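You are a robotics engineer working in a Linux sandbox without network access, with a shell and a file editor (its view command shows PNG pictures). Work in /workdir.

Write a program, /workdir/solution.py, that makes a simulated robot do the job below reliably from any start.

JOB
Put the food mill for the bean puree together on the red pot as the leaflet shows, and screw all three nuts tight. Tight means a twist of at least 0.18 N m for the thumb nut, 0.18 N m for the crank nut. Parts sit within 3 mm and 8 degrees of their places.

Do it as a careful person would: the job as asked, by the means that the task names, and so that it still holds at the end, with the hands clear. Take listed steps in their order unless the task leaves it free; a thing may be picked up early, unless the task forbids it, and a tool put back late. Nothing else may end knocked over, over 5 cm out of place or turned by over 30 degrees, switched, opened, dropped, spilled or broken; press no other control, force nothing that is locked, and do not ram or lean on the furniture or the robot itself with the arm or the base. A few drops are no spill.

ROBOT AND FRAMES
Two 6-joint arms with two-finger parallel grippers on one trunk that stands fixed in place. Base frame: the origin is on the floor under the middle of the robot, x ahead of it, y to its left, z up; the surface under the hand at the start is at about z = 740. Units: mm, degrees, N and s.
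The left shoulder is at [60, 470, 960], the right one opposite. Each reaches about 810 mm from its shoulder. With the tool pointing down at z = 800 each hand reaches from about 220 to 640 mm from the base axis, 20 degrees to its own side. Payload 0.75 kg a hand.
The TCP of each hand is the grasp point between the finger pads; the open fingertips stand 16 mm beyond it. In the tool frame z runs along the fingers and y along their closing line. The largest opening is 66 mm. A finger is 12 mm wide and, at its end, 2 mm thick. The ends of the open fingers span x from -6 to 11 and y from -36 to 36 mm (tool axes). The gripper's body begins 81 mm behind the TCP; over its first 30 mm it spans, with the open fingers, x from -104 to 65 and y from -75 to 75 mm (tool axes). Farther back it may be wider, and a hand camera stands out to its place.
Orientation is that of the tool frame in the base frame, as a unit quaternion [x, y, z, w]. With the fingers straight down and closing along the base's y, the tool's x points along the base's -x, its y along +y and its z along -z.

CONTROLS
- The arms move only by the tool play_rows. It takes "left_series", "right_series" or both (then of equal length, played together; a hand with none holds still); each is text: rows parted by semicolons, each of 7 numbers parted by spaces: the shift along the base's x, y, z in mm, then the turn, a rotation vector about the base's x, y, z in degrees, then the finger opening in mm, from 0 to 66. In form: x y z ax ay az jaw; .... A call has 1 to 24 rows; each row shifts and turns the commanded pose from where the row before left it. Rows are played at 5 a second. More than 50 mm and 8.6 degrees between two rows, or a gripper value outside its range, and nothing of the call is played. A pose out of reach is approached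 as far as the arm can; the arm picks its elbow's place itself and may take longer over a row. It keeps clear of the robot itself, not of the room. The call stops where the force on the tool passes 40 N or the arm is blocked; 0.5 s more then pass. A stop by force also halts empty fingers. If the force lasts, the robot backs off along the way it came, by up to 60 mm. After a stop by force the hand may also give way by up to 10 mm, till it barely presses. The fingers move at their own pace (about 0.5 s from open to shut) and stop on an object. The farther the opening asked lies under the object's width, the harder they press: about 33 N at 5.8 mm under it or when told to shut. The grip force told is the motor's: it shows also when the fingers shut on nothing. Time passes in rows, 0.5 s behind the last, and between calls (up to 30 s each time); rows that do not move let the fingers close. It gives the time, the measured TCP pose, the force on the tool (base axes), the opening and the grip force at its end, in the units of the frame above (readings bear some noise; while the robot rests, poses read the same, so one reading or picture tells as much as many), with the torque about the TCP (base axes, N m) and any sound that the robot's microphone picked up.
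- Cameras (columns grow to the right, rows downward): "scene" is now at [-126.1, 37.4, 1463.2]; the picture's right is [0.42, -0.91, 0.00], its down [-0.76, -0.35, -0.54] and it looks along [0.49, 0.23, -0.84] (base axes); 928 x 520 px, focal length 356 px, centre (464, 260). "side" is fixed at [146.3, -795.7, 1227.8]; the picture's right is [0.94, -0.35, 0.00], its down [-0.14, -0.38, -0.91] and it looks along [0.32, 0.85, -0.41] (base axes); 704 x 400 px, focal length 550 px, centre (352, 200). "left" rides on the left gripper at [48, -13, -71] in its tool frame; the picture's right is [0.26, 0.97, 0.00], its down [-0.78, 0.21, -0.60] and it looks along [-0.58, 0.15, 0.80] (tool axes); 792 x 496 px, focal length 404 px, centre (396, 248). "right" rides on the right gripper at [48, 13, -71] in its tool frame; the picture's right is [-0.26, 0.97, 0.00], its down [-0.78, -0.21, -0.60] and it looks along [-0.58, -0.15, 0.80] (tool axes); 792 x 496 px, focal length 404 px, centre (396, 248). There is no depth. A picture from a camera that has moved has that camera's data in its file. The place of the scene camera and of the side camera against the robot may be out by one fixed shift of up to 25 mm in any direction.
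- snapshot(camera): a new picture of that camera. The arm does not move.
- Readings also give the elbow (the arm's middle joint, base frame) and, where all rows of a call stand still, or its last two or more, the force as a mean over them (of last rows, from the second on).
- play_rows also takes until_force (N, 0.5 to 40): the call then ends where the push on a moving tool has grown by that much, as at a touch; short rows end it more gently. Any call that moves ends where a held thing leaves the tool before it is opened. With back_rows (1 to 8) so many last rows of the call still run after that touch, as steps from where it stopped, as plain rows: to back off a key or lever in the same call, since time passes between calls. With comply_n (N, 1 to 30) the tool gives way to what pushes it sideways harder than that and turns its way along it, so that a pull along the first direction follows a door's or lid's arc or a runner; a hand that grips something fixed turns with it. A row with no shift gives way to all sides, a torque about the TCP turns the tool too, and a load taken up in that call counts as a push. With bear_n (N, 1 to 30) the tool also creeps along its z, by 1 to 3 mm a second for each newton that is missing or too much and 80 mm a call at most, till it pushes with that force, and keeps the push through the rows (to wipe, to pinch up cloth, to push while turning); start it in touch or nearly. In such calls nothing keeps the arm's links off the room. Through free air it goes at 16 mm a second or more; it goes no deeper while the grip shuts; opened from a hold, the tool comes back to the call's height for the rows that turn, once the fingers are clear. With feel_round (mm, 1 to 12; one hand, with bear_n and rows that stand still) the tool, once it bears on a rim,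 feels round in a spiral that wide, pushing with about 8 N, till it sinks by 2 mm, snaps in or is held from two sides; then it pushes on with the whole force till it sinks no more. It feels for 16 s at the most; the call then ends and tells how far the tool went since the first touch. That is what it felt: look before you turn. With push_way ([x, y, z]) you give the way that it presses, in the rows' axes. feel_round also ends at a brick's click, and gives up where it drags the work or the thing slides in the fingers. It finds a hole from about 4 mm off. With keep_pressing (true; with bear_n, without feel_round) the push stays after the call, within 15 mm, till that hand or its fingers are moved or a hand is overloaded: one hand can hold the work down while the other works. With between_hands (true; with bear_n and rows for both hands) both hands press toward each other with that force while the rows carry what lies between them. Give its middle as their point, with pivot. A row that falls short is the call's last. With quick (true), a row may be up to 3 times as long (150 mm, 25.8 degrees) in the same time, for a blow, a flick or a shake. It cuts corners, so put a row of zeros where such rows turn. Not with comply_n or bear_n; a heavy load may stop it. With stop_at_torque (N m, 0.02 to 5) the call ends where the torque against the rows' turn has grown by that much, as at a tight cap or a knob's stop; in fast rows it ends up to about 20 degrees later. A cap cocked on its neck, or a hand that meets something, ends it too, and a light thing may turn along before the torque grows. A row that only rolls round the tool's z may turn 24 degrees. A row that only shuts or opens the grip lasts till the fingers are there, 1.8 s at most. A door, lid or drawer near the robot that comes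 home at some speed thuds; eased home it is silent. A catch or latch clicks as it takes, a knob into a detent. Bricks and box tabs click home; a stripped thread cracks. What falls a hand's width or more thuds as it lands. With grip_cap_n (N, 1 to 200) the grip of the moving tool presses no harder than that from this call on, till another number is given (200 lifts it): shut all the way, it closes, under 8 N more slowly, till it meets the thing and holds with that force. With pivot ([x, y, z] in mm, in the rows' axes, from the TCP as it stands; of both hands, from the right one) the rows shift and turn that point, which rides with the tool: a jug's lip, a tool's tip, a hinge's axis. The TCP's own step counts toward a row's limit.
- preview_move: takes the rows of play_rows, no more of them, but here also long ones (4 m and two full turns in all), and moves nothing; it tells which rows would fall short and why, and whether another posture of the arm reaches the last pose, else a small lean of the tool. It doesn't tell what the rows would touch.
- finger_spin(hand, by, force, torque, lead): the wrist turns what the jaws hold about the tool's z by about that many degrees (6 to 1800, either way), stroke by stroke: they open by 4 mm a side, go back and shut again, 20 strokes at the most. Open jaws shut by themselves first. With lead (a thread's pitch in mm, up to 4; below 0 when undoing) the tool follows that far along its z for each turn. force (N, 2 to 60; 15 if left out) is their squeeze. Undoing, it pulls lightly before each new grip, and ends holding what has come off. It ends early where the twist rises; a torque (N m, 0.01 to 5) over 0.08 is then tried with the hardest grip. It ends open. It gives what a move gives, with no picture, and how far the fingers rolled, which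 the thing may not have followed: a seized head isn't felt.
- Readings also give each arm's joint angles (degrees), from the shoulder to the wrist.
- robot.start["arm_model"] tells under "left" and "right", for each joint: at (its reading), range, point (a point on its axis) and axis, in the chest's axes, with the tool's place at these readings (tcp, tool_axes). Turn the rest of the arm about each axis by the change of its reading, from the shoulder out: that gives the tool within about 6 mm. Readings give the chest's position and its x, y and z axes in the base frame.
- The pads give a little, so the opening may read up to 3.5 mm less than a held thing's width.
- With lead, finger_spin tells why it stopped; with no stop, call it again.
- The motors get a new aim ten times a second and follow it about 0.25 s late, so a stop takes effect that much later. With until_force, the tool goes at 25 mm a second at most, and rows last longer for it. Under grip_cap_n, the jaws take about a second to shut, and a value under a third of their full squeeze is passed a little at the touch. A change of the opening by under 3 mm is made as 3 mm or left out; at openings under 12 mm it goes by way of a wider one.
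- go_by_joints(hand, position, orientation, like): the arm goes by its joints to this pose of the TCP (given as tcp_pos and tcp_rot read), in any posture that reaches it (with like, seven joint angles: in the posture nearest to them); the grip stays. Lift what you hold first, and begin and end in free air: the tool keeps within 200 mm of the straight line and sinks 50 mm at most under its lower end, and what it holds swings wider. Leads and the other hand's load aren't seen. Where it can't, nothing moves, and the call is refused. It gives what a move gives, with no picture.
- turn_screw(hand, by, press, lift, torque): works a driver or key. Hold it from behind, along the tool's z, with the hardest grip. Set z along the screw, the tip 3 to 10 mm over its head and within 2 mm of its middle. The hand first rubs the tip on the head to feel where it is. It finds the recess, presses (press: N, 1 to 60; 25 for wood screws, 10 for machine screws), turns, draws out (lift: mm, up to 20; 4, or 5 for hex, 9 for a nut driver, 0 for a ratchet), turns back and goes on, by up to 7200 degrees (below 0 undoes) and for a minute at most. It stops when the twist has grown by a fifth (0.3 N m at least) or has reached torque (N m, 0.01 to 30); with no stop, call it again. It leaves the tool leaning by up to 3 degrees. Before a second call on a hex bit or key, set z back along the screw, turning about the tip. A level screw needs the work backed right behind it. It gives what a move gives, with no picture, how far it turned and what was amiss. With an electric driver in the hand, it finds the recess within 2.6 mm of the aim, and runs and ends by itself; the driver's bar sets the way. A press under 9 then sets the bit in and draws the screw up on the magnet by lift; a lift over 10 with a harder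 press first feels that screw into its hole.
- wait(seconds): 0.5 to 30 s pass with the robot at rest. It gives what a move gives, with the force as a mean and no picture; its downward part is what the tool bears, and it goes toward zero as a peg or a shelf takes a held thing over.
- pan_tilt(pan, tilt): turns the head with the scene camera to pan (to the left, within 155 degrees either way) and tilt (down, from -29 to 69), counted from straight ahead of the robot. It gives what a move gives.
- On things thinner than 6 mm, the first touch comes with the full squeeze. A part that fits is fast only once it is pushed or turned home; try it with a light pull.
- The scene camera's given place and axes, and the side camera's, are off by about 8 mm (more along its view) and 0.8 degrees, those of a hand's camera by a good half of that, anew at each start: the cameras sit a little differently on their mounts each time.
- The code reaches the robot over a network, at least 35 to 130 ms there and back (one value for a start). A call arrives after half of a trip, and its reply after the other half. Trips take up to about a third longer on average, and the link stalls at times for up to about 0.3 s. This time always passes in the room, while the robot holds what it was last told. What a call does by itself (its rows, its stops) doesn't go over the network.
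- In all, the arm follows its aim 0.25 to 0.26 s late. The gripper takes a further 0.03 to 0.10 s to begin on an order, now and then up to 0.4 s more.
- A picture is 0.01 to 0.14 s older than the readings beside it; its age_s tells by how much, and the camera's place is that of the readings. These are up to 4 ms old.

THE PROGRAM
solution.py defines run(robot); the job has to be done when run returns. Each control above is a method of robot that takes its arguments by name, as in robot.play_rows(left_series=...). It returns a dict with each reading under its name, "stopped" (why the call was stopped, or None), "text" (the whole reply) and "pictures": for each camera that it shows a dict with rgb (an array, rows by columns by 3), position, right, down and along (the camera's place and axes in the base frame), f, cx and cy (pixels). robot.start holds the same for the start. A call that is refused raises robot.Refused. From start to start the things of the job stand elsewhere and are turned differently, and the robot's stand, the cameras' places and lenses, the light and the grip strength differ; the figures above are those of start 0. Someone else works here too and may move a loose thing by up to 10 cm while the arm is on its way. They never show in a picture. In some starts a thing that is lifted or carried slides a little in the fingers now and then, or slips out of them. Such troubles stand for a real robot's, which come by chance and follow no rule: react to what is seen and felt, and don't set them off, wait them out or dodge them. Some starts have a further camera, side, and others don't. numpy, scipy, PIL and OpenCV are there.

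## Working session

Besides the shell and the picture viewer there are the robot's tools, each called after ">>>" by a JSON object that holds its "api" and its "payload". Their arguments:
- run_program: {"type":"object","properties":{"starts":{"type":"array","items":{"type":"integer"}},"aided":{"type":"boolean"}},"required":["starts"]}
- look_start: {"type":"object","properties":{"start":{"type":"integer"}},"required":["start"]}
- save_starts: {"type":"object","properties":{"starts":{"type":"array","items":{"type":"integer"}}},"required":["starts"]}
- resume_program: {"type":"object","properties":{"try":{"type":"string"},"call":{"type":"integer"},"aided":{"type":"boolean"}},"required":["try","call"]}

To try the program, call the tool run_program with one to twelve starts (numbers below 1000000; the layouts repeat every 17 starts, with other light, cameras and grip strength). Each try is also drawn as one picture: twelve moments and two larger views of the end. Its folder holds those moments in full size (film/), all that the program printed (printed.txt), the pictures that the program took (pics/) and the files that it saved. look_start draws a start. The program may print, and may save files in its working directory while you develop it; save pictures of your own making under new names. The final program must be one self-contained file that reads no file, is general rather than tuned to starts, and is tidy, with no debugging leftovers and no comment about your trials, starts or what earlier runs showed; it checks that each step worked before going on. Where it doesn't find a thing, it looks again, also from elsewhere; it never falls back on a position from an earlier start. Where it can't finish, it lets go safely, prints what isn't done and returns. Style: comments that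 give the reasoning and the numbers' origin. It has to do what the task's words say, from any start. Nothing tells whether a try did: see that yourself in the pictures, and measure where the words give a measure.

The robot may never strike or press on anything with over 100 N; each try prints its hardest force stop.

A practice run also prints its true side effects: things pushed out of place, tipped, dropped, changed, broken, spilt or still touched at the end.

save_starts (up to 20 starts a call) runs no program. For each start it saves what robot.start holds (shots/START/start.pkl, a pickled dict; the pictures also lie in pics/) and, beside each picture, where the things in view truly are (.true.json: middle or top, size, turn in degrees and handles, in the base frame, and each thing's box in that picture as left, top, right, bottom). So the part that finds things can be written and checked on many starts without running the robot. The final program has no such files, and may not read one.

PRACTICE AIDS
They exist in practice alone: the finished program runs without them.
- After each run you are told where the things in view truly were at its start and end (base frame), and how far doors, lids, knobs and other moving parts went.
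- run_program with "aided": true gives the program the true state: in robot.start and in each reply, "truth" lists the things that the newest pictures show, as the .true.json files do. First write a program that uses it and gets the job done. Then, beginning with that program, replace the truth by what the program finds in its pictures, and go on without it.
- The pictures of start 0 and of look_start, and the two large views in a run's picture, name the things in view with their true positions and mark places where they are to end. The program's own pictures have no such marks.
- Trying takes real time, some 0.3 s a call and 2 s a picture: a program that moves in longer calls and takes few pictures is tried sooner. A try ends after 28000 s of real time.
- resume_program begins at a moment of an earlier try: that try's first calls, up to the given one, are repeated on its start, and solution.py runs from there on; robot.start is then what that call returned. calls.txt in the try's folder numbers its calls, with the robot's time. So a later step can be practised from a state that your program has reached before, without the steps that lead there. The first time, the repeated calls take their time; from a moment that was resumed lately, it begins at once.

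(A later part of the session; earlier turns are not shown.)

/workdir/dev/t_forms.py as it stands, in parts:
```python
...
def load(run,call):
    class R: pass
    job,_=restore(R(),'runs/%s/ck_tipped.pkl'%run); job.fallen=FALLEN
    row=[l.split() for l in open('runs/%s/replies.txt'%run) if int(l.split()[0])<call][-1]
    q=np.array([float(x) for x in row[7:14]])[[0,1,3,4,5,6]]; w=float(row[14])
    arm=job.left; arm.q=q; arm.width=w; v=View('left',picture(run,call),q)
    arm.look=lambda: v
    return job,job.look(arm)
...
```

```bash
cd /workdir && cat src/i_hands.py
```

```text
# ----------------------------------------------------------------------------------------
# Keeping track of the things with the cameras.
# ----------------------------------------------------------------------------------------

# How well a pose is known before a picture is taken: mm along x, y, z, then degrees.
JUST_FOUND = (30, 30, .2, .1, .1, 7)
JUST_SET_DOWN = (2.5, 2.5, .2, .1, .1, 4)
NUDGED = (9, 9, 2, .5, .5, 8)
SEATED = (1.5, 1.5, .4, .5, .5, 2)              # the mill's parts have 1 to 3 mm of play
ASKEW = (4, 4, 5, 5, 5, 8)
PUSHED = (3, 3, .3, .5, .5, 4)
SHOVED = (18, 18, .3, .5, .5, 10)
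JUST_GRIPPED = (1.2, .3, .8, .7, 2, 1)
SLID_IN_GRIP = (5, 1, 5, 4, 9, 5)
NEAR_FIT = np.diag([1, 1, 1, .1, .1, 2.])       # the covariance for fitting once more

GOOD_FIT = 0.42         # share of an outline on edges: 0.5 to 0.9 if true, 0.2 by chance
SURE_FIT = 0.75         # an outline that is two pixels off stays under this
GOOD_FIND = 0.12        # that share times the Finder's score, which is 0.3 or more if true
EXPECTED = 0.35         # stands in for the Finder's score where a thing is thought to be

COVERS = {PADDLE: SIEVE, BAR: BUSH}             # in the mill, the first hides the second

# Convex hulls round a finger, its root and its slide, in the tool's frame with y from the pad.
FINGER_HULLS = (
    [(7.8, 0, 16.2), (-1.8, 0, 16.2), (7.8, 2.5, 16.2), (-24, 6, -45), (-24, 29, -45),
     (20.5, 29, -45), (20.5, 4, -45)],
    [(18, 3, -28), (18, 24, -26), (31, 4, -46), (31, 32, -46), (-24, 6, -45), (-24, 32, -45)],
    [(x, y, z) for x, z in ((-24, -46), (15, -52), (15, -62)) for y in (0, 38)])


class Watch:
    def __init__(self, robot):
        self.robot, self.world = robot, World(robot.start)
        self.left, self.right = (Arm(robot, self.world, hand) for hand in ('left', 'right'))
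        self.left.other, self.right.other = self.right, self.left
        self.standing = []                      # the Things on the table and in the mill
        self.mill = []                          # of these, the pot and what is seated on it
        self.held = {'left': None, 'right': None}
        self.fingers = {hand: self.world.assume(Thing(None, hand), np.eye(4), [.1] * 6)
                        for hand in self.held}
        self.refuted = []                       # where a close look didn't bear out a find
        self.suspects = set()                   # the parts that a mishap may have tipped over
        self.head_view = self.table_top = None
        self.complete_view = None               # the last head picture with no part missing

    def room(self, *without, reserved=(), spare=0.):
        things = [thing for thing in self.standing if thing not in without]
        return Room(self.world, things, reserved, spare)

    def loose(self, part):
        return [thing for thing in self.standing
                if thing.part.proper is part and thing not in self.mill]

    def in_mill(self, part):
        return [thing for thing in self.mill if thing.part is part]

    def forms(self, part):
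        """The ways in which the part may be lying."""
        return [part.proper] + [form for form in FALLEN
                                if form.proper is part.proper and form.proper in self.suspects]

    def missing(self):
        known = [thing.part.proper for thing in [*self.standing, *self.held.values()] if thing]
        return [part for part in MARKS
                for _ in range((2 if part is THUMB_NUT else 1) - known.count(part))]

    def on_table(self, rings):
        """Whether they stand on it, with 15 mm to spare for what the head camera may be out."""
        return all(cv2.pointPolygonTest(self.table_top, (x, y), True) > min(radius, 70) + 15
                   for x, y, _, radius, _ in rings)

    def stand(self, part, T, sigma, rise=0.):
        self.standing.append(self.world.assume(Thing(part, rise=rise), righted(T), sigma))
        return self.standing[-1]

    def measure_fingers(self, arm, view):
        """They tell where the camera sits. Their long edges also fit some mm off, where only the
        tips miss, so the first fit is begun from all over the range of the camera's mount."""
        fingers, shape = self.fingers[arm.hand], finger_shape(arm.width)
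        seen, covariance = self.world.expect(view, fingers)
        shifts = [(0, 0, 0)] if fingers.fits else [
            (x, y, z) for x in (-4, 4) for y in (-4, 4) for z in range(-10, 11, 5)]
        fit = max((fit_twice(view, shape, seen @ pose(shift), covariance) for shift in shifts),
                  key=lambda fit: fit.support)
        note('fingers', arm.hand, fit.support)
        if fit.support > GOOD_FIT:
            self.world.learn(fingers, fit)

    def look(self, arm):
        """A hand camera's picture, with the fingers marked as covering it."""
        view = arm.look()
        for thing in list(self.world.things):
            if thing not in (*self.standing, *self.held.values(), *self.fingers.values()):
                self.world.forget(thing)
        if arm.width > 60 and len(self.fingers[arm.hand].fits) < 6:
            self.measure_fingers(arm, view)
        for hull in FINGER_HULLS:
            for side in (1, -1):
                points = (np.array(hull) + (0, arm.width / 2, 0)) * (1, side, 1)
                view.block(carried(inv(self.world.mount(arm.hand)), points), 3)
        return view

    def covering(self, view, thing):
        """The other things that may hide some of this one, as the camera sees them."""
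        if thing.hand:
            return []
        others = [other for other in self.standing
                  if other.part is not thing.part and norm(other.place - thing.place) < 300]
        others += [self.held[view.camera]] if self.held.get(view.camera) else []
        return [(other.shape, self.world.seen_from(view, other)) for other in others]

    def fit(self, view, thing):
        return Fit(view, thing.shape, *self.world.expect(view, thing), self.covering(view, thing))

    def measure(self, view, thing, least_shown=0.12, fit=None):
        """Learn from the picture and tell True if it shows the thing about where it is thought
        to be. Tell False if it shows that the thing isn't there, None if it leaves that open."""
        fit = fit or self.fit(view, thing)
        trace(self, view, thing, fit, fit.support > GOOD_FIT and fit.shown > least_shown)
        if fit.support > GOOD_FIT and fit.shown > least_shown:
            self.world.learn(thing, fit)
            return True
        return False if fit.support < .28 and fit.shown > .3 else None

    def confirm(self, view, thing, sigma):
        """Measure the thing, and allow that it has moved by `sigma` if that fits clearly better."""
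        fit = self.fit(view, thing)
        if fit.support < SURE_FIT:
            moved = self.world.suppose(Thing(thing.part, thing.hand, thing.rise), thing.T, sigma)
            other = fit_twice(view, thing.shape, *self.world.expect(view, moved),
                              self.covering(view, thing))
            if other.support > max(fit.support, GOOD_FIT) + .06 and other.shown > .7 * fit.shown:
                note('  moved', thing.part.name, fit.support, other.support, change_between(fit.T, other.T))
                self.world.assume(thing, thing.T, sigma)
                fit = other
        return self.measure(view, thing, fit=fit)

    def measure_others(self, view, without):
        """Whatever else is in plain view helps to calibrate the arm."""
        for thing in self.standing:
            T = self.world.seen_from(view, thing)
            if (thing is not without and thing not in self.mill[2:] and thing.part is not LEAFLET
                    and 80 < T[2, 3] and norm(T[:3, 3]) < 420
                    and view.is_open(view.project(T[:3, 3]))):
                self.measure(view, thing, least_shown=0.6)

    def find_again(self, view, thing, sigma):
        """Measure the pot or the bowl after a touch. Only their handles tell the yaw, and a fit
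        to all edges at once may miss these. A held part's edges could be taken for them."""
        answer = self.confirm(view, self.world.assume(thing, righted(thing.T), sigma), SHOVED)
        if not answer or self.held['left']:
            return answer
        seen = self.world.seen_from(view, thing)
        turn = inv(seen) @ best_yaw(view, thing.shape, seen, self.covering(view, thing), 18)
        if abs(yaw_of(turn)) > 2.5:
            note('  yaw was missed by', yaw_of(turn))
            return self.measure(view, self.world.assume(thing, righted(thing.T @ turn), SEATED))
        return True

    def measure_mill(self, view, sigma=None):
        """Measure the mill's parts. After a touch, `sigma` says how far the bowl may have gone.
        The rest rides on it, and the pot keeps to its middle."""
        base, covered = self.mill[:2][-1], [COVERS.get(thing.part) for thing in self.mill]
        before = base.T
        answers = [self.find_again(view, base, sigma) if sigma else self.measure(view, base)]
        moved = base.T @ inv(before)
        for thing in self.mill:
            if thing is base:
                continue
            if sigma and thing.part is POT:
                T = upright(base.place, yaw_of(thing.T))
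                self.world.assume(thing, T, SEATED[:5] + sigma[5:])
            elif sigma:
                self.world.assume(thing, righted(moved @ thing.T), SEATED)
            if thing.part not in covered:       # of the pot, little but its handles may show
                answers.append(self.measure(view, thing, 0.08 if thing.part is POT else 0.12))
        note('seen', answers)
        if answers[0] is False and True not in answers:
            raise Trouble('the %s is not where it was' % base.part.name)

    def finder(self, view, without=None, before=None):
        finder = Finder(self.world, view, before)
        for thing in self.standing + (self.refuted if view is self.head_view else []):
            if thing is not without:
                finder.explain(thing.part, thing.T)
        return finder

    def fit_anew(self, view, part, T):
        """Fit the part to the picture near T, wherever the robot's calibration would put it."""
        guess = self.world.suppose(Thing(part, rise=0.), righted(T), JUST_FOUND)
        (seen, covariance), others = self.world.expect(view, guess), self.covering(view, guess)
        covariance[:2] = covariance[:, :2] = 0
        covariance[[0, 1], [0, 1]] = 5. ** 2    # the step of the Finder's grid
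        fit = fit_twice(view, part.shape, seen, covariance, others)
        if part in (POT, PADDLE) and fit.support > GOOD_FIT - .1:
            T = best_yaw(view, part.shape, fit.T, others, part.period / 2)
            fit = Fit(view, part.shape, T, NEAR_FIT, others)
        return fit

    def which_way_up(self, view, part, fit):
        """A nut's outline is much the same however it lies. Tell the form that has the most points
        on edges beyond what a poor fit would have, and its fit."""
        place = (self.world.eye(view) @ fit.T)[:3, 3]
        fits = [(part, fit)] + [(form, self.fit_anew(view, form, upright(place, yaw)))
                                for form in self.forms(part)
                                for yaw in range(0, form.period or 1, 20)]
        return max(fits, key=lambda entry: entry[1].count * (entry[1].support - GOOD_FIT))

    def locate(self, view, finder, part, area, former=None):
        """Search the area for the part and tell its Thing, or None. That is the `former` one
        if it hasn't moved; otherwise the former is struck off."""
        self.standing = [thing for thing in self.standing if thing is not former]
        candidates = [(form, *found) for form in self.forms(part) for found in finder.search(
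            form, area, None if part is LEAFLET else self.table_top)]
        if former:
            candidates.insert(0, (part, EXPECTED, self.world.eye(view) @ self.fit(view, former).T))
        fit, most = None, GOOD_FIND
        for form, score, T in candidates:
            if score > most:
                other = self.fit_anew(view, form, T)
                worth = score * other.support * min(1.5 * other.shown, 1)
                if other.support > GOOD_FIT + .06 and worth > most:
                    part, fit, most = form, other, worth
        if fit is None:
            return None
        if view.joints is not None and len(self.forms(part)) > 1:      # the head is too far away
            part, fit = self.which_way_up(view, part, fit)
        thing = None
        if former and former.part is part:
            seen, covariance = self.world.expect(view, former)
            off = yaw_of(inv(seen) @ fit.T)
            same = fit.T @ upright((0, 0, 0), wrap(off, part.period or 1e-3) - off)
            change = change_between(seen, same)
            if change @ np.linalg.solve(covariance + np.eye(6), change) < 30:
                thing = former
                fit = Fit(view, part.shape, same, NEAR_FIT, self.covering(view, former))
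                self.standing.append(former)
        thing = thing or self.stand(part, self.world.eye(view) @ fit.T, JUST_FOUND)
        trace(self, view, thing, fit, True)
        self.world.learn(thing, fit)
        if thing is not former: note('found', part.name, part.period, 'worth', most, thing.place, yaw_of(thing.T), former and former.place)
        return thing

    def find_missing(self, view, before=None):
        if not self.missing():
            return
        finder = self.finder(view, before=before)
        for part in self.missing():
            thing = self.locate(view, finder, part, LEAFLET_AREA if part is LEAFLET else WORK_AREA)
            if thing:
                finder.explain(thing.part, thing.T)

    def watch_table(self):
        """Check with the head camera that the loose things are still where they were, and search
        for those that aren't. What isn't found elsewhere is left for a close look to settle."""
        view = View('scene', self.robot.snapshot(camera='scene')['pictures']['scene'])
        self.head_view, self.table_top = view, Finder(self.world, view).table_top()
        for thing in list(self.standing):
            if thing.rise == 0 and thing not in self.mill and thing.part is not LEAFLET:
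                fit = self.fit(view, thing)
                if fit.shown > .6 and fit.support < GOOD_FIT:
                    note('doubt', thing.part.name, fit.support, thing.place)
                    finder = self.finder(view, thing)
                    if not self.locate(view, finder, thing.part, WORK_AREA, thing):
                        self.standing.append(thing)
                elif fit.support > GOOD_FIT and not thing.fits:
                    self.world.learn(thing, fit)
        self.find_missing(view, self.complete_view)
        if not self.missing():
            self.complete_view = view


# ----------------------------------------------------------------------------------------
# Going about the table, picking things up and setting them down.
# ----------------------------------------------------------------------------------------

class Workbench(Watch):
    def __init__(self, robot):
        super().__init__(robot)
        self.taken_from = None                  # the pose that the held part had
        self.unfound = []                       # the parts that the last sweep missed

    def lowest(self, arm, T):
        """Height of the lowest point of the hand and of what it holds, with the tool at T."""
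        points, held = hand_points(round(arm.jaw)), self.held[arm.hand]
        if held:
            rings = held.part.bodies
            points = np.vstack([points] + [carried(held.T, rings[:, :3] * (1, 1, 0) + np.outer(
                rings[:, 3], heading(a))) for a in range(0, 360, 90)])
        return carried(T, points)[:, 2].min()

    def overhead(self, arm, T):
        """T, raised till hand and load pass over every part; the paddle is the tallest."""
        top = max([self.world.table + PADDLE.height] + [
            thing.place[2] + thing.part.height for thing in self.standing if thing.rise != 0])
        return within_reach(arm.chain, shifted(T, UP * max(top + 22 - self.lowest(arm, T), 0)))

    def rise(self, arm, rest=0):
        """Straight up, out of whatever stands round the hand."""
        start, end = arm.tool, self.overhead(arm, arm.tool)
        height = end[2, 3] - start[2, 3]
        if height > 8:
            steps = np.unique(np.minimum(np.cumsum([3, 7, 14] + [24] * 12), height))
            arm.follow([self.world.joints_for(arm.hand, within_reach(
                arm.chain, shifted(start, UP * step))) for step in steps], rest)

    def travel(self, arm, T, speed=40.):
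        """Up, over and down to T."""
        if norm((T - arm.tool)[:2, 3]) > 25 or norm(change_between(arm.tool, T)[3:]) > 20:
            self.rise(arm)
            over = self.overhead(arm, T)
            if over[2, 3] < T[2, 3] + 5:
                return arm.swing(T, speed)
            arm.swing(over, speed, rest=1)
        arm.glide(T, speed=20.)

    def park(self, arm):
        """Out of the other arm's way and out of the head camera's view of the table."""
        angle = 35 if arm is self.left else -10                # the table ends farther to the left
        place = arm.chain.shoulder + 250 * heading(angle) + 30 * UP
        if norm(arm.tool[:3, 3] - place) > 30:
            self.travel(arm, upright(place, angle) @ DOWN)

    def viewpoint(self, arm, tool, place, distance):
        """The tool, turned as in `tool`, where its camera sees `place` clear of the fingers."""
        slant = np.interp(distance, (240, 330), (25, 32)) * RAD    # large things need the middle
        direction = np.array([-np.sin(slant), 0, np.cos(slant)])
        spot = self.world.mount(arm.hand)[:3, 3] * (1, 0, 1) + distance * direction
        return self.overhead(arm, shifted(tool, place - carried(tool, spot)))

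    def view_mill(self):
        """Measure the mill after a touch, and tell the picture. The camera looks along the bar:
        across it, the open fingers would hide the bowl's handles."""
        arm, base = self.left, self.mill[:2][-1]
        outward = bearing(base.place - arm.chain.shoulder)
        tool = upright((0, 0, 0), outward + wrap(yaw_of(base.T) - outward, 180)) @ DOWN
        middle = self.mill[0].place + UP * max(SEAT.get(self.mill[-1].part, 0), 60)
        self.travel(arm, self.viewpoint(arm, tool, middle, 260))
        view = self.look(arm)
        self.measure_mill(view, PUSHED)
        return view

    def survey(self):
        """With both arms out of the way, the head camera sees the whole table."""
        self.park(self.left)
        self.park(self.right)
        if self.head_view is None:
            self.robot.pan_tilt(pan=14, tilt=52)                # at the middle of the work area
        self.watch_table()

    def sweep(self):
        """Search with the hands' cameras, which see what is hidden from the head."""
        for arm in (self.left, self.right):
            inward = -np.sign(arm.chain.shoulder[1])
            for radius, angle in ((230, 55), (230, 25), (230, -5), (400, 0), (400, 28), (400, 55)):
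                if self.missing():
                    place = arm.chain.shoulder + radius * heading(inward * angle) + 80 * UP
                    self.travel(arm, upright(place, inward * angle) @ pose(turn=(0, 15, 0)) @ DOWN)
                    self.find_missing(self.look(arm))
            self.park(arm)
        self.unfound = self.missing()

    def require(self, part):
        """Look over the table, and tell the loose Thing of this kind that is handiest. The other
        parts have to be found too, lest something is put down on one of them."""
        self.survey()
        if not self.loose(part) or self.missing() != self.unfound:
            self.sweep()
        if not self.loose(part):
            raise Trouble('the %s is not found standing on the table' % part.name)
        return min(self.loose(part), key=lambda thing: (
            thing.rise == 0, norm(thing.place - self.left.chain.shoulder)))

    def inspect(self, arm, thing, tool):
        """Look at the thing from above with the tool turned as in `tool`. Tell its Thing, which
        is a new one if it has been moved, or None if it isn't near."""
        part = thing.part
        middle = carried(thing.T, np.r_[part.bodies[:, :2].mean(0), part.height / 2])
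        self.park(self.right if arm is self.left else self.left)
        distance = 330 if part in (POT, BOWL, BAR) else 240
        self.travel(arm, self.viewpoint(arm, tool, middle, distance))
        view = self.look(arm)
        if thing.rise is None:                  # it lies in the mill, but not as it should
            if self.confirm(view, thing, ASKEW):
                return thing
            return self.standing.remove(thing)
        # Someone may have moved it by up to 100 mm.
        area = thing.place[:2] + np.array([[-125], [125]])
        found = self.locate(view, self.finder(view, thing), part, area, thing)
        if found is None:
            note('refuted', part.name, thing.place)
            return self.refuted.append(thing)
        found.inspected = True
        self.measure_others(view, found)
        self.table_top = Finder(self.world, self.head_view).table_top()    # better calibrated now
        return found

    def look_closer(self, thing):
        """Inspect the thing with the nearer hand, from the side if it is near that arm's stand."""
        arm = min(self.left, self.right, key=lambda arm: norm(thing.place - arm.chain.shoulder))
        away = (thing.place - arm.chain.shoulder)[:2]
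        yaw = bearing(away) + (np.copysign(90, away[1]) if norm(away) < 400 else 0)
        self.inspect(arm, thing, upright((0, 0, 0), yaw) @ DOWN)

    def reach_round(self, arm, thing, grasp):
        """Bring the open fingers down to the grasp, looking twice on the way. Tells whether the
        thing is there."""
        def above(height):
            return within_reach(arm.chain, shifted(thing.T @ grasp.G, UP * height))

        self.travel(arm, above(45))
        if not self.confirm(self.look(arm), thing, NUDGED):
            return False
        arm.jaw = grasp.grip.opening
        arm.glide(above(18), PAD, speed=10.)
        arm.settle(above(18), PAD, within=1.6, tries=3)
        arm.glide(above(5), PAD)
        if self.measure(self.look(arm), thing) is False:
            return False
        arm.glide(above(0), PAD, speed=2.5, touching=True)
        # If the hand stays high, it may be touching the table: then don't press on.
        arm.settle(above(max(arm.error(above(0), PAD)[2], 0)), PAD, within=1.2, tries=2)
        return True

    def close_in(self, arm, thing, grasp):
        """Shut the fingers on the thing. Tells the tool's offset from the grasp, or None, with
        the hand open and raised, if the thing isn't there."""
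        if self.reach_round(arm, thing, grasp):
            offset = change_between(thing.T @ grasp.G, arm.tool)[:3] * (1, 0, 1)
            arm.grip(0)
            note('gripped', thing.part.name, arm.width, offset)
            if grasp.grip.agrees(arm.width):
                return offset
        self.withdraw(arm, grasp.grip.opening)
        self.world.assume(thing, thing.T, NUDGED)
        return None

    def withdraw(self, arm, opening):
        """Open no wider than there is room for, and go up."""
        arm.grip(opening)
        self.rise(arm)
        arm.jaw = arm.OPEN

    def pick(self, arm, thing, grasp):
        """Take the thing up. Tells False, with the hand empty, if it isn't where it was."""
        offset = self.close_in(arm, thing, grasp)
        if offset is None:
            return False
        if thing.rise == 0:
            self.taken_from = thing.T
        self.standing.remove(thing)
        self.held[arm.hand] = self.world.assume(Thing(thing.part, arm.hand),
                                                shifted(grasp.held, -offset), JUST_GRIPPED)
        self.rise(arm, rest=2)
        self.check_grip(arm, self.look(arm))
        return True

    def holds(self, arm):
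        held = self.held[arm.hand]
        return held is not None and any(grip.agrees(arm.width) for grip in held.part.grips)

    def check_grip(self, arm, view):
        """Measure how the part lies in the fingers now."""
        held = self.held[arm.hand]
        note('  in hand was', inv(held.T)[:3, 3], rotvec(inv(held.T @ DOWN)[:3, :3]))
        self.world.assume(held, held.T, JUST_GRIPPED)
        if not (self.holds(arm) and self.confirm(view, held, SLID_IN_GRIP)):
            raise Trouble('the %s is not seen in the fingers' % held.part.name)
        return held

    def let_go(self, arm, sigma, rise=0.):
        held, self.held[arm.hand] = self.held[arm.hand], None
        thing = self.stand(held.part, arm.tool @ held.T, sigma, rise)
        self.withdraw(arm, arm.width + 18)
        return thing

    def set_down(self, arm, there, by_sight=True):
        """Put the held part on the table, pressing a little so that it surely stands."""
        held = self.held[arm.hand]
        self.travel(arm, shifted(there, UP * 20) @ inv(held.T), speed=30.)
        if by_sight:
            self.check_grip(arm, self.look(arm))
        arm.glide(shifted(there, UP * 6) @ inv(held.T), held.place)
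        arm.glide(shifted(there, UP * -3.5) @ inv(held.T), held.place, speed=2., touching=True)
        note('set down', (arm.tool @ held.T - there)[2, 3])
        self.let_go(arm, JUST_SET_DOWN if by_sight else NUDGED)
```

```bash
cd /workdir && sed -n 128,215p src/h_plan.py; cat dev/t_fault.py; cat dev/hooks.py; grep -n "class Moved" -A28 src/b_shapes.py; ls dev; cat dev/t_fcrank.py
```

```text
@functools.lru_cache(maxsize=None)
def grasps(part, for_fitting):
    """Parts are fitted with the tool upright; they are only carried over with a tilt. A fallen
    part is first turned up, so the hand slants toward the end that is to come up."""
    if for_fitting and part in FALLEN:
        slanted = [Grasp(grip, yaw, side * part.SLANT)
                   for grip in part.grips for yaw in grip.yaws for side in (1, -1)]
        return [grasp for grasp in slanted if part.period < 360 or grasp.G[0, 2] < 0]
    found = []
    for grip in part.grips:
        if grip.for_fitting or not for_fitting:
            tilts = (0,) if for_fitting else (0, 10, 20, 28, 35, 40, 44, 48, -10, -20, -28)
            leans = (0, 8, -8) if part in (BAR, CRANK) and grip.for_fitting else (0,)
            found += [Grasp(grip, yaw, tilt, lean)
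                      for tilt in tilts for yaw in grip.yaws for lean in leans]
    # Tilted by over 20 degrees toward a fallen crank's arm, a finger would meet that.
    return [grasp for grasp in found if part not in FALLEN_CRANKS or grasp.G[0, 2] < .35]


def turns(part):
    """The turns about its axis after which the part is the same as before."""
    return range(0, 360, part.period or 15)


def best_turn(room, part, seat, held, opening, rolls=(-180, 180)):
    """The cost and the pose of the part for the handiest way to lay it on its seat, with the
    wrist's roll within the given range."""
    chain, choices = room.world.chains['left'], []
    for turn in turns(part):
        T = seat @ upright((0, 0, 0), turn)
        handy = rolls[0] < chain.sense * chain.joints(T @ inv(held))[5] < rolls[1]
        choices.append((room.cost('left', T @ inv(held), opening, 0) if handy else np.inf, T))
    return min(choices, key=lambda choice: choice[0])


def crank_side(world, T):
    """Of the two ways along the bar of a mill at T, the one toward the right shoulder."""
    toward = bearing(world.chains['right'].shoulder - T[:3, 3])
    return toward + wrap(yaw_of(T) - toward, 180)


def mill_at(world, T):
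    """The rings of the whole mill on a pot at T."""
    T = upright(T[:3, 3], crank_side(world, T))
    parts = [(BOWL, 0), (PADDLE, 0), (CRANK, 0), (THUMB_NUT, STUD), (THUMB_NUT, -STUD)]
    return np.vstack([bodies_at(POT, T)] + [bodies_at(part, T @ pose((x, 0, SEAT[part])))
                                            for part, x in parts])


def fork_round_knob(room, crank):
    """The cost and the pose for the right hand to reach in from the side, its camera on top
    and its fingers either side of the crank's knob. The left hand needs the room above."""
    knob, choices = carried(crank, (KNOB, 0, 37)), []
    for aside in range(-45, 46, 5):
        for pitch in (15, 20):
            R = (upright((0, 0, 0), yaw_of(crank) + 180 + aside) @ pose(turn=(0, 90 + pitch, 0))
                 @ upright((0, 0, 0), 180))
            T = shifted(R, knob - carried(R, FORK))
            choices.append((room.cost('right', T, 30, 2) + abs(aside) / 6 + pitch / 5, T))
    return min(choices, key=lambda choice: choice[0])


def fitting_grasp(room, part, T, seat):
    """The left hand's best grasp of the part at T for laying it on its seat, or None."""
    best, least = None, np.inf
    for grasp in grasps(part, True):
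        cost = room.cost_of_grasp('left', part, T, grasp)
        if cost < least and part.period and seat is not None and part not in FALLEN:
            cost += best_turn(room, part, seat, grasp.held, grasp.grip.opening)[0]
        if cost < least:
            best, least = grasp, cost
    return best


def carrying_grasps(room, hand, part, T):
    """The hand's possible grasps of the part at T: the best for each grip and tilt."""
    best = {}
    for grasp in grasps(part, False):
        key = (id(grasp.grip), grasp.tilt)
        cost = room.cost_of_grasp(hand, part, T, grasp)
        if cost < best.get(key, (np.inf,))[0]:
            best[key] = (cost, grasp)
    return sorted(best.values(), key=lambda choice: choice[0])


UPRIGHT, TILTED, RIGHT_HAND = 0, 1, 2           # a part's ways to be taken, the handiest first




PLAN={18: 'tip', 21: 'tip', 25: 'tip', 30: 'tip', 17: 'drop', 24: 'drop', 26: 'drop', 29: 'drop', 20: [('PADDLE', 0), ('BUSH', 0)], 23: [('BOWL', 0), ('SIEVE', 0), ('PADDLE', 15)], 27: [('SIEVE', 65)], 33: [('SIEVE', 30)]}
KEYS={18: [365.3, 203.9, 1023.4, 345.0, -67.2, 972.4], 21: [341.4, 88.3, 972.8, 363.1, -205.9, 1046.0], 25: [328.7, 129.8, 998.1, 331.3, -122.7, 1037.4], 30: [263.3, 121.8, 1087.3, 329.8, -126.7, 1029.6], 17: [270.7, 101.1, 1078.2, 359.4, -211.6, 999.7], 24: [350.7, 34.2, 1001.3, 424.6, -306.5, 1052.0], 26: [423.9, 277.6, 1012.1, 336.6, -103.8, 1011.8], 29: [304.2, 181.0, 1081.7, 278.4, -74.8, 1060.2], 20: [330.4, 125.5, 1009.3, 329.6, -126.2, 997.7], 23: [351.0, 33.0, 1006.2, 337.9, -246.6, 1081.7], 27: [282.2, 66.4, 1047.9, 304.6, -179.6, 1087.0], 33: [322.0, 146.7, 1046.4, 338.1, -95.7, 974.1]}

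class Enough(Exception): pass
def state(name): return [(t['centre'],t['tilt'],t['yaw']) for t in truths() if t['name']==name]
def drop(job,arm):
    held=job.held[arm.hand]
    r=job.robot.play_rows(**{arm.hand+'_series':';'.join(['0 0 0 0 0 0 66']*6)})
    arm.jaw=66.; arm.take_over(r); job.held[arm.hand]=None; job.suspects|={held.part.proper}
    note('DROPPED',held.part.name,arm.tool[:3,3])
class Faulty(Job):
    faults=[]; cap=360
    def survey(self):
        if DEV['calls']>self.cap: raise Enough()
        return super().survey()
    def approach(self,part,rolls):
        seat=super().approach(part,rolls)
        if self.faults and globals()[self.faults[0][0]] is part:
            off=self.faults.pop(0)[1]
            if off: self.left.glide(self.goal(part,seat,FITS[part][1]+20)@pose((off,0,0)))
            drop(self,self.left); raise Trouble('fault')
        return seat
    def do_step(self,part):
        if self.done()>=self.last: raise Enough()
        return super().do_step(part)
def tip_crank(job,rng):
    arm=job.left
    for _ in range(3):
        thing=job.require(CRANK); room=job.room(thing)
        gs=[Grasp(CRANK.grips[1],y,t) for y in (90,270) for t in (35,-35)]
        cs=[room.cost_of_grasp('left',CRANK,thing.T,g) for g in gs]
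        if min(cs)<np.inf: break
        job.fetch(CRANK,None); room=job.room(spare=3.)
        for _,spot in job.spots(room,CRANK,job.taken_from,arm,UPRIGHT)[:300]:
            ok=[T for T in (upright(spot,y) for y in range(0,360,30)) if room.gap_round(CRANK,T)>20 and room.cost('left',T@inv(job.held['left'].T),42)<15 and min(room.cost_of_grasp('left',CRANK,T,g) for g in gs)<30]
            if ok: break
        job.set_down(arm,ok[0])
    else: return note('cannot tip')
    g=gs[int(np.argmin(cs))]
    thing=job.inspect(arm,thing,thing.T@Grasp(g.grip,g.yaw,0).G)
    if not thing or not job.pick(arm,thing,g): return note('no pick')
    held=job.held['left']
    rot=min((pose(UP*11.4,(s*70,0,0)) for s in (1,-1)),key=lambda R:(R@inv(held.T))[2,2])
    room=job.room(spare=3.); spots=job.spots(room,CRANK,job.taken_from,arm,UPRIGHT); spots=[s for s in spots if s[1][1]<560][:500]
    for i in rng.permutation(len(spots)):
        there=upright(spots[i][1],rng.uniform(0,360))
        if room.cost('left',there@rot@inv(held.T),46)<20 and room.gap_round(CRANK,there)>45 and job.on_table(bodies_at(CRANK,there)): break
    job.held['left']=job.world.assume(Thing(CRANK,'left'),held.T@inv(rot),JUST_GRIPPED)
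    job.set_down(arm,there,by_sight=False); job.standing.pop(); job.suspects={CRANK}
    note('TIPPED at',there[:2,3],yaw_of(there))
def drop_crank(job,rng):
    arm=job.left
    job.fetch(CRANK,None); held=job.held['left']; room=job.room(*job.mill); pot=job.mill[0]; best=None
    for _ in range(400):
        a=rng.uniform(0,360); p=pot.place+rng.uniform(150,175)*heading(a)
        T=upright(p,a+rng.choice([90,-90]))@pose((-33,0,0))
        if room.gap_round(CRANK,T)<25 or p[0]<270 or not job.on_table([(p[0],p[1],0,50,0)]) or gap_between(bodies_at(CRANK,T),bodies_at(BOWL,job.mill[1].T))<15: continue
        G=job.overhead(arm,T@pose(UP*60,(rng.choice([50,-50]),0,0))@inv(held.T))
        c=job.room().cost('left',G,40)
        if c<np.inf and (best is None or c<best[0]): best=(c,G)
    job.travel(arm,best[1],speed=30.); drop(job,arm)
def recover(job):
    for _ in range(3):
        try:
            job.free_hands(); job.survey(); note('STATE',state('crank'))
            job.fetch(CRANK,None); job.set_down(job.left,job.taken_from); job.survey(); note('FETCHED',state('crank')); return
        except (Trouble,job.robot.Refused) as e: note('TROUBLE',e)
def main(robot):
    here=np.r_[robot.start['left_tcp_pos'],robot.start['right_tcp_pos']]
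    n=min(KEYS,key=lambda n:norm(here-KEYS[n])); what=PLAN[n]; note('scenario',n,what)
    job=Faulty(robot); rng=np.random.default_rng(n)
    try:
        if what=='tip':
            for k in range(2):
                if DEV['calls']<170: tip_crank(job,rng); checkpoint(job,'tipped%d'%k); recover(job)
        elif what=='drop':
            job.last=2
            try: job.work()
            except Enough: pass
            for k in range(2):
                if DEV['calls']<190: drop_crank(job,rng); checkpoint(job,'dropped%d'%k); recover(job)
        else:
            job.faults=list(what); job.last=LEAFLET_ORDER.index(globals()[what[-1][0]])+1
            job.work()
    except Enough: pass
    except (Trouble,robot.Refused) as e: note('TROUBLE outer',e)
    job.free_hands()


# ======================= development hooks =======================
import pickle, os, time, sys
np.set_printoptions(suppress=True, linewidth=220, precision=2)
NAMES={'enamel pot':POT,'mill bowl':BOWL,'sieve disc':SIEVE,'mill paddle':PADDLE,'spacer bush':BUSH,'bridge bar':BAR,'crank':CRANK,'thumb nut':THUMB_NUT,'crank nut':CRANK_NUT}
DEV={'calls':0,'t':0,'truth':{},'n':0,'last':None}
class Proxy:
    def __init__(self,robot): self._r=robot; self.start=robot.start; self.Refused=robot.Refused
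    def __getattr__(self,name):
        f=getattr(self._r,name)
        def call(**k):
            o=f(**k); DEV['calls']+=1; DEV['t']=o.get('t',DEV['t'])
            if 'left_tcp_pos' in o: DEV['last']=o
            if 'left_tcp_pos' in o and name!='snapshot':
                with open('replies.txt','a') as g: print(DEV['calls'],name,'%.1f'%o['t'],*['%s %s'%(h[0].upper(),' '.join('%.2f'%x for x in [*o[h+'_tcp_pos'],*o[h+'_joint angles'],o[h+'_gripper_width'],o[h+'_grip_force'],*o[h+'_wrist_force'],*o[h+'_ft_torque']])) for h in ('left','right')],'L' if 'left_series' in k else 'R',file=g)
            if o.get('sound'): note('SOUND',o['sound'])
            if o.get('stopped') and 'torque' not in o['stopped']: note('STOPPED',o['stopped'])
            if o.get('truth'):
                DEV['truth']=o['truth']
                with open('truth.txt','a') as g:
                    for t in truths():
                        if t['name'] in NAMES: print(DEV['calls'],t['name'],t['centre'],'yaw',t['yaw'],'tilt',t['tilt'],t['foot_top_z'],file=g)
            return o
        return call
def note(*a):
    with open('notes.txt','a') as f: print('[%d %.0fs]'%(DEV['calls'],DEV['t']),*[np.round(x,2) if isinstance(x,(float,np.floating)) else x for x in a],file=f)
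def truths():
    t=DEV['truth']; return t['things'] if isinstance(t,dict) else t
TRACE={'view':None,'items':[]}
def flush_trace():
    v=TRACE['view']
    if v is not None and TRACE['items']:
        im=cv2.resize(TRACE['rgb'][...,::-1],None,fx=2,fy=2,interpolation=cv2.INTER_CUBIC)
        for k,(name,pix,good,sup,shown) in enumerate(TRACE['items']):
            for p in pix: cv2.circle(im,tuple(np.rint(((p+.5)*2-.5)*16).astype(int)),16,(0,255,0) if good else (255,0,255),-1,cv2.LINE_AA,4)
            cv2.putText(im,'%s %.2f %.2f'%(name,sup,shown),(8,28+26*k),0,.8,(0,200,0) if good else (255,0,255),2)
        cv2.imwrite('fit_%04d.jpg'%TRACE['call'],im,[cv2.IMWRITE_JPEG_QUALITY,70])
    TRACE['items']=[]
def trace(bench,view,thing,fit,good):
    if view is not TRACE['view']: flush_trace(); TRACE.update(view=view,rgb=view.rgb,call=DEV['calls'])
    T0=bench.world.seen_from(view,thing)
    o=Outline(view,thing.shape,fit.T,bench.covering(view,thing))
    TRACE['items'].append((thing.part.name+('*' if thing.hand else ''),o.pixels,good,fit.support,fit.shown))
    with open('fits.txt','a') as f: print(DEV['calls'],view.camera,thing.part.name,'held' if thing.hand else '','OK' if good else '--','sup %.2f shown %.2f'%(fit.support,fit.shown),change_between(T0,fit.T),file=f)
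def _named():
    out={k:v for k,v in globals().items() if isinstance(v,Part) or (isinstance(v,type) and v.__module__==Part.__module__)}
    out.update({'FALLEN%d'%i:v for i,v in enumerate(FALLEN)}); out['FALLEN']=FALLEN
    for k,v in list(out.items()):
        if isinstance(v,Part):
            for i,g in enumerate(v.grips): out['%s.%d'%(k,i)]=g
    return out
def checkpoint(job,label,extra=None):
    flush_trace()
    ids={id(v):k for k,v in _named().items()}; ids[id(job.robot)]='robot'
    class P(pickle.Pickler):
        def persistent_id(s,o): return ids.get(id(o))
    with open('ck_%s.pkl'%label,'wb') as f: P(f).dump((job,DEV['calls'],extra))
    note('=== checkpoint',label,'call',DEV['calls'],'cpu %.0f'%time.process_time())
def restore(robot,path):
    names=_named(); names['robot']=robot
    class U(pickle.Unpickler):
        def persistent_load(s,k): return names[k]
    job,DEV['calls'],extra=U(open(path,'rb')).load()
    if not hasattr(job,'suspects'): job.suspects=set()
    for t in job.standing: t.__dict__.setdefault('inspected',False)
    return job,extra
_run=globals().get('run')
def run(robot):
    robot=Proxy(robot)
    try: (globals().get('main') or _run)(robot)
    finally: flush_trace(); note('end cpu %.0f'%time.process_time())
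106:class Moved:
107-    """A shape that lies at the pose T in another frame."""
108-
109-    def __init__(self, shape, T):
110-        self.shape, self.T, self.back = shape, T, inv(T)
111-
112-    def edges(self, eye):
113-        points, tangents = self.shape.edges(carried(self.back, eye))
114-        return carried(self.T, points), tangents @ self.T[:3, :3].T
115-
116-    def hides(self, points, eye):
117-        return self.shape.hides(carried(self.back, points), carried(self.back, eye))
base0.py
dims.json
dims.py
fit0.py
fitdims.py
fs.py
hooks.py
kin0.py
layouts.py
lib.py
lm.py
mock.py
mont.py
runpics.py
servo.py
sievecal.py
sim.py
surv.py
t1.py
t2.py
t3.py
t4.py
t_creep.py
t_dead.py
t_drop.py
t_end.py
t_fault.py
t_fcrank.py
t_fcrank2.py
t_find.py
t_find2.py
t_fing.py
t_first.py
t_first2.py
t_forms.py
t_forms2.py
t_held.py
t_hold.py
t_loc.py
t_mill.py
t_mount.py
t_off.py
t_prev.py
t_res.py
t_servo.py
t_surv.py
t_survey.py
t_sweep.py
t_tip.py
t_twist.py
tr.sh
exec(open('/workdir/dev/sim.py').read())
import time
def note(*a): print('   ',*[np.round(x,2) if isinstance(x,(float,np.floating,np.ndarray)) else x for x in a])
ims=[]
def trace(b,view,thing,fit,good): pass
class R:
    def snapshot(s,camera): return {'pictures':{camera:s.p}}
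def pic(f):
    p=json.load(open(f[:-4]+'.json')); p['rgb']=cv2.imread(f)[...,::-1].copy(); return p
run,n=sys.argv[1],int(sys.argv[1].split('start')[1])
r=R(); r.start=pickle.load(open('/workdir/shots/%d/start.pkl'%(n if os.path.exists('/workdir/shots/%d'%n) else n%17),'rb'))
for a in sys.argv[2:]:
    job=Workbench(r); r.p=pic('/workdir/runs/%s/pics/%s_scene.png'%(run,a)); view=View('scene',r.p)
    job.head_view,job.table_top=view,Finder(job.world,view).table_top()
    F=job.finder(view)
    for part in (POT,LEAFLET):
        t=job.locate(view,F,part,LEAFLET_AREA if part is LEAFLET else WORK_AREA); F.explain(t.part,t.T)
    pot=job.standing[0]; job.mill=[pot]
    for part,x in ((BOWL,0),(SIEVE,0),(PADDLE,0),(BUSH,0),(BAR,0),(THUMB_NUT,STUD),(THUMB_NUT,-STUD)):
        job.mill.append(job.stand(part,pot.T@pose((x,0,SEAT[part])),SEATED,SEAT[part]))
    job.suspects={CRANK}
    F=job.finder(view,before=View('scene',pic('/workdir/runs/%s/pics/632_scene.png'%run))); t0=time.time()
    m=cv2.resize((F.maps[0]<0).astype(np.uint8),view.rgb.shape[1::-1],interpolation=cv2.INTER_NEAREST)>0
    im=view.rgb[...,::-1].copy(); ims.append(cv2.resize(im[170:320,370:600],None,fx=4,fy=4,interpolation=cv2.INTER_CUBIC)); im[m]=im[m]//2+(100,0,0); ims.append(cv2.resize(im[170:320,370:600],None,fx=4,fy=4,interpolation=cv2.INTER_CUBIC))
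    for form in job.forms(CRANK):
        0 and print('near',[(round(s,2),T[:2,3].round(),round(yaw_of(T)),round(job.fit_anew(view,form,T).support,2)) for s,T in F.search(form,np.array([[330,0],[470,140]]),job.table_top)])
        print(a,form.name,getattr(form,'side',0),[(round(s,2),T[:2,3].round(),round(yaw_of(T)),round(job.fit_anew(view,form,T).support,2)) for s,T in F.search(form,WORK_AREA,job.table_top)])
    t=job.locate(view,F,CRANK,WORK_AREA); print('%.1fs'%(time.time()-t0), t and (t.part.name,getattr(t.part,'side',0)))
    if t:
        im=overlay(view,[(t.part.shape,job.world.seen_from(view,t))]); ims.append(im[300:680,600:1300])
sheet(ims,'/tmp/fs.png',2,900,500)
```

```bash
cd /workdir && cat src/b_shapes.py | head -130; python - <<'E'
import cv2,json,numpy as np,glob
from numpy.linalg import norm
P=np.array([747,563,766.])
out=[]
for f in sorted(glob.glob('runs/039_start105/pics/*.json')):
    n=int(f.split('/')[-1][:3])
    if n<184: continue
    j=json.load(open(f))
    d=P-np.array(j['position']); z=d@j['along']
    if z<50: continue
    u=j['cx']+j['f']*(d@j['right'])/z; v=j['cy']+j['f']*(d@j['down'])/z
    im=cv2.imread(f[:-4]+'png')
    if 30<u<im.shape[1]-30 and 30<v<im.shape[0]-30:
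        r=int(100*j['f']/z); print(f,round(u),round(v),round(z))
        c=cv2.getRectSubPix(im,(2*r,2*r),(float(u),float(v)))
        out.append(cv2.resize(c,(400,400),interpolation=cv2.INTER_CUBIC))
        if len(out)==4: break
cv2.imwrite('/tmp/tp.png',np.hstack(out))
E
```

```text
# ----------------------------------------------------------------------------------------
# Models of the parts: their visible edges, and the surfaces that hide edges.
# ----------------------------------------------------------------------------------------

class Shape:
    """A part in its own frame: z up from its underside, on its axis or main hole."""

    def __init__(self, spacing):
        self.spacing = spacing                  # mm between the sampled edge points
        self.points, self.tangents, self.radii = np.zeros((0, 3)), np.zeros((0, 3)), np.zeros(0)
        self.walls, self.cones, self.blocks = [], [], []

    def curve(self, points, rounded=0.):
        """A sharp edge along the points, or the axis of a tube or fillet of radius `rounded`."""
        points = np.asarray(points, float)
        for side in ((1, -1) if rounded else (0,)):
            self.points = np.vstack([self.points, (points[1:] + points[:-1]) / 2])
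            self.tangents = np.vstack([self.tangents, np.diff(points, axis=0)])
            self.radii = np.r_[self.radii, np.full(len(points) - 1, side * rounded)]
        return self

    def steps(self, length, least=2):
        return max(least, int(round(length / self.spacing))) + 1

    def line(self, a, b, rounded=0.):
        return self.curve(np.linspace(a, b, self.steps(round(norm(np.subtract(a, b))))), rounded)

    def ring(self, radius, z, x=0., rounded=0.):
        angle = np.linspace(0, 2 * np.pi, self.steps(6.3 * round(radius), 14))
        radius = radius / np.cos(angle[1] / 2)  # the chords' middles then lie on the circle
        return self.curve(np.c_[x + radius * np.cos(angle), radius * np.sin(angle), z + 0 * angle],
                          rounded)

    def frame(self, x0, x1, half, z, rounded=0.):
        corners = [(x0, -half, z), (x1, -half, z), (x1, half, z), (x0, half, z)]
        for i in range(4):
            self.line(corners[i - 1], corners[i], rounded)
        return self

    def turned(self, profile, rings=(), walls=(), x=0.):
        """A surface of revolution through the (radius, z) points of `profile`. Of these,
        `rings` make a circular edge, and the stretches that start at `walls` an outline."""
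        for i, (a, b) in enumerate(zip(profile, profile[1:])):
            self.cones.append((x, *a, *b))
            if i in walls:
                self.walls.append(self.cones[-1])
        for i in rings:
            self.ring(*profile[i], x)
        return self

    def block(self, x0, x1, half, z0, z1):
        self.blocks.append(np.array([[x0, -half, z0], [x1, half, z1]], float))
        return self

    def edges(self, eye):
        """Points and directions of all edges and of the outlines as seen from `eye`."""
        aside = np.cross(self.tangents, eye - self.points)
        aside *= (self.radii / (np.linalg.norm(aside, axis=1) + 1e-9))[:, None]
        points, tangents = [self.points + aside], [self.tangents]
        for x, r0, z0, r1, z1 in self.walls:
            slope = (r1 - r0) / (z1 - z0)
            offset = eye[:2] - (x, 0)
            cosine = (r0 + slope * (eye[2] - z0)) / max(norm(offset), 1e-6)
            if abs(cosine) >= 1:
                continue
            share = np.linspace(0.1, 0.9, self.steps(round(abs(z1 - z0)), 4))[:, None]
            for side in (1, -1):
                out = heading(bearing(offset) + side * np.arccos(cosine) / RAD)
                a, b = r0 * out + (x, 0, z0), r1 * out + (x, 0, z1)
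                points.append(a + share * (b - a))
                tangents.append(0 * share + (b - a))
        tangents = np.vstack(tangents)
        return np.vstack(points), tangents / np.linalg.norm(tangents, axis=1)[:, None]

    def hides(self, points, eye):
        """Which of the points (in this frame) lie behind one of the surfaces."""
        ray = eye - points
        length = np.linalg.norm(ray, axis=1)
        start = 0.8 / length                    # a surface doesn't hide its own edge
        hidden = np.zeros(len(points), bool)
        with np.errstate(divide='ignore', invalid='ignore'):
            for x, r0, z0, r1, z1 in self.cones:
                p = points[:, :2] - (x, 0)
                if abs(z1 - z0) < 1e-6:
                    t = (z0 - points[:, 2]) / ray[:, 2]
                    r = np.linalg.norm(p + t[:, None] * ray[:, :2], axis=1)
                    hidden |= (t > start) & (t < 1) & (r > min(r0, r1)) & (r < max(r0, r1))
                    continue
                slope = (r1 - r0) / (z1 - z0)
                r, dr = r0 + slope * (points[:, 2] - z0), slope * ray[:, 2]
                a = (ray[:, :2] ** 2).sum(1) - dr ** 2
                b = (p * ray[:, :2]).sum(1) - r * dr
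                root = np.sqrt(b * b - a * ((p ** 2).sum(1) - r ** 2))
                for t in ((root - b) / a, (-root - b) / a):
                    z = points[:, 2] + t * ray[:, 2]
                    hidden |= (t > start) & (t < 1) & (z > min(z0, z1)) & (z < max(z0, z1))
            for box in self.blocks:
                t = (box[:, None] - points) / ray
                enter, leave = t.min(0).max(1), t.max(0).min(1)
                hidden |= (leave > np.maximum(enter, 0) + start) & (enter < 1)
        return hidden


class Moved:
    """A shape that lies at the pose T in another frame."""

    def __init__(self, shape, T):
        self.shape, self.T, self.back = shape, T, inv(T)

    def edges(self, eye):
        points, tangents = self.shape.edges(carried(self.back, eye))
        return carried(self.T, points), tangents @ self.T[:3, :3].T

    def hides(self, points, eye):
        return self.shape.hides(carried(self.back, points), carried(self.back, eye))
runs/039_start105/pics/191_scene.json 352 145 1150
runs/039_start105/pics/193_left.json 582 249 312
runs/039_start105/pics/196_left.json 712 257 210
runs/039_start105/pics/209_scene.json 352 145 1150
```

View /tmp/tp.png

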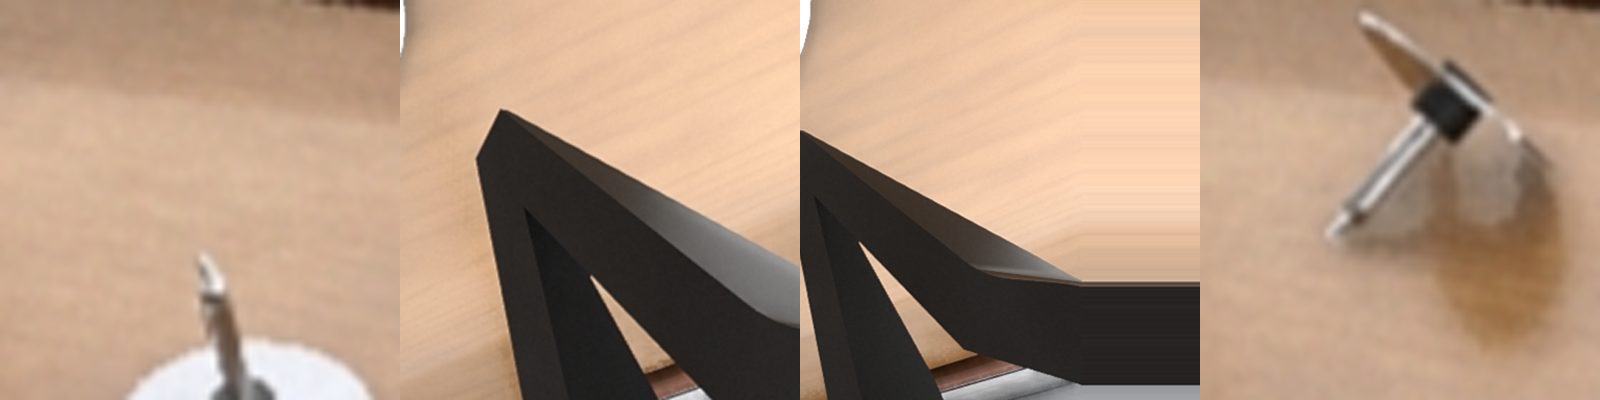

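```bash
cd /workdir && sed -n 215,300p src/h_plan.py; cat dev/sim.py; grep -n "class Fit" -B2 -A95 src/d_vision.py
```

```text
def can_take(room, way, part, T, seat=None):
    if way == UPRIGHT:
        return fitting_grasp(room, part, T, seat) is not None
    return any(room.cost_of_grasp('left' if way == TILTED else 'right', part, T, grasp) < np.inf
               for grasp in grasps(part, False))


def plan_carry(room, hand, part, T, spots, suits):
    """A grasp at T and a pose on one of the (ranked) spots that `suits`, or None."""
    choices, best, least = carrying_grasps(room, hand, part, T), None, np.inf
    shoulder = room.world.chains[hand].shoulder
    for spot_cost, spot in spots:
        # The part turns with the arm's waist, and the wrist can add to that.
        swing = bearing(spot - shoulder) - bearing(T[:3, 3] - shoulder)
        for grasp_cost, grasp in choices:
            for turn in (0, 25, -25, 50, -50, 90, -90):
                if spot_cost + grasp_cost >= least:
                    break
                there = upright(spot, yaw_of(T) + swing + turn)
                there = there @ pose(-grasp.grip.place * (1, 1, 0))
                if room.gap_round(part, there) < 10:
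                    continue
                cost = spot_cost + grasp_cost + room.cost_of_grasp(hand, part, there, grasp)
                if cost < least and suits(there):
                    best, least = (grasp, there), cost
                    break
    return best
exec(open('/workdir/dev/lib.py').read().replace("os.path.dirname(os.path.abspath(__file__))","'/workdir/dev'"))
sys.path.insert(0,'/workdir/dev')
from layouts import layout
NAMES={'enamel pot':POT,'mill bowl':BOWL,'sieve disc':SIEVE,'mill paddle':PADDLE,'spacer bush':BUSH,'bridge bar':BAR,'crank':CRANK,'thumb nut':THUMB_NUT,'crank nut':CRANK_NUT}
def truth_pose(t):
    p=NAMES[t['name']]; c=np.array(t['centre'],float); c[2]=t['foot_top_z'][0]
    if p is CRANK: c-=33*heading(t['yaw'])
    return upright(c,t['yaw'])
def layout_things(n):
    out=[]
    for t in layout(n):
        if t['name'] in NAMES and not any(p is NAMES[t['name']] and norm((T-truth_pose(t))[:2,3])<10 for p,T in out): out.append((NAMES[t['name']],truth_pose(t)))
    return out
def leaflet(n): return ([t for t in layout(n) if t['name']=='leaflet']+[dict(centre=[2000,0,0],yaw=0)])[0]
S=0.42
def px(p): return (int((760-p[1])*S),int((860-p[0])*S))
def plot(n,things,extra=()):
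    im=np.full((int(860*S),int(1250*S),3),255,np.uint8)
    cv2.line(im,px((186,760)),px((186,-500)),(0,0,0),1)
    cv2.circle(im,px((60,470)),int(572*S),(255,150,150),1); cv2.circle(im,px((60,-470)),int(585*S),(150,150,255),1); cv2.circle(im,px((60,-470)),int(700*S),(200,200,255),1)
    L=leaflet(n); P=carried(upright(L['centre'],L['yaw']),[(-210,-96,0),(210,-96,0),(210,96,0),(-210,96,0)]); cv2.polylines(im,[np.array([px(p) for p in P])],True,(0,150,150),1)
    for col,lst in (((0,0,0),things),((0,160,0),extra)):
      for p,T in lst:
        for r in bodies_at(p,T): cv2.circle(im,px(r),int(r[3]*S),(0,0,255) if p in(POT,CRANK_NUT) and col==(0,0,0) else col,1)
        cv2.putText(im,p.name.split()[-1][:3] if p is not THUMB_NUT else 'tn',px(T[:3,3]+(0,-14,0)),0,.35,(200,0,200),1)
    cv2.putText(im,str(n),(5,20),0,.7,(0,0,0),2)
    return im
155-
156-
157:class Fit:
158-    """A shape fitted to a picture. Near the pose T (camera frame), the edges ask for
159-    root @ change = wish, each row with unit variance. `support` is the share of the
160-    outline's `count` points that lie on an edge, `shown` the share that the picture can show."""
161-
162-    def __init__(self, view, shape, guess, covariance, others=()):
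163-        self.camera, self.joints, self.given = view.camera, view.joints, view.given
164-        self.T, self.support, self.shown, self.count = guess, 0., 0., 0
165-        spread = np.linalg.cholesky(covariance + 1e-8 * np.eye(6))
166-        firmness = np.linalg.inv(spread @ spread.T)
167-        outline = Outline(view, shape, guess, others)
168-        if len(outline) < 12:
169-            return
170-        self.T = nudged(guess, best_change(view, outline, np.zeros(6), spread))
171-        for reach in (4., 3., 2.5, 2.):
172-            outline = Outline(view, shape, self.T, others)
173-            if len(outline) < 12:
174-                return
175-            offset, weight = nearest_edges(view, outline, reach)
176-            back, change = change_between(self.T, guess), np.zeros(6)
177-            # Neighbouring points share the model's errors: they count as 40 at 0.6 px each.
178-            scale = min(1., 40 / len(outline)) / 0.6 ** 2
179-            for _ in range(5):
180-                miss = offset - outline.gain @ change
181-                trust = scale * weight / (1 + (miss / (0.35 * reach)) ** 2) ** 2
182-                normal = outline.gain.T @ (trust[:, None] * outline.gain)
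183-                pull = outline.gain.T @ (trust * offset)
184-                change = np.linalg.solve(normal + firmness, pull + firmness @ back)
185-            self.T = nudged(self.T, change)
186-        self.root = np.linalg.cholesky(normal + 1e-7 * np.eye(6)).T
187-        self.wish = np.linalg.solve(self.root.T, pull - normal @ change)
188-        self.support = float(np.mean(weight * np.exp(-0.5 * (miss / 1.2) ** 2)))
189-        self.count, self.shown = len(outline), len(outline) / outline.possible
190-
191-
192-def fit_twice(view, shape, guess, covariance, others=()):
193-    """A far guess has another outline than the true pose, so a second go may do better."""
194-    first = Fit(view, shape, guess, covariance, others)
195-    if first.support > .85:
196-        return first
197-    return max(first, Fit(view, shape, first.T, covariance, others), key=lambda fit: fit.support)
```

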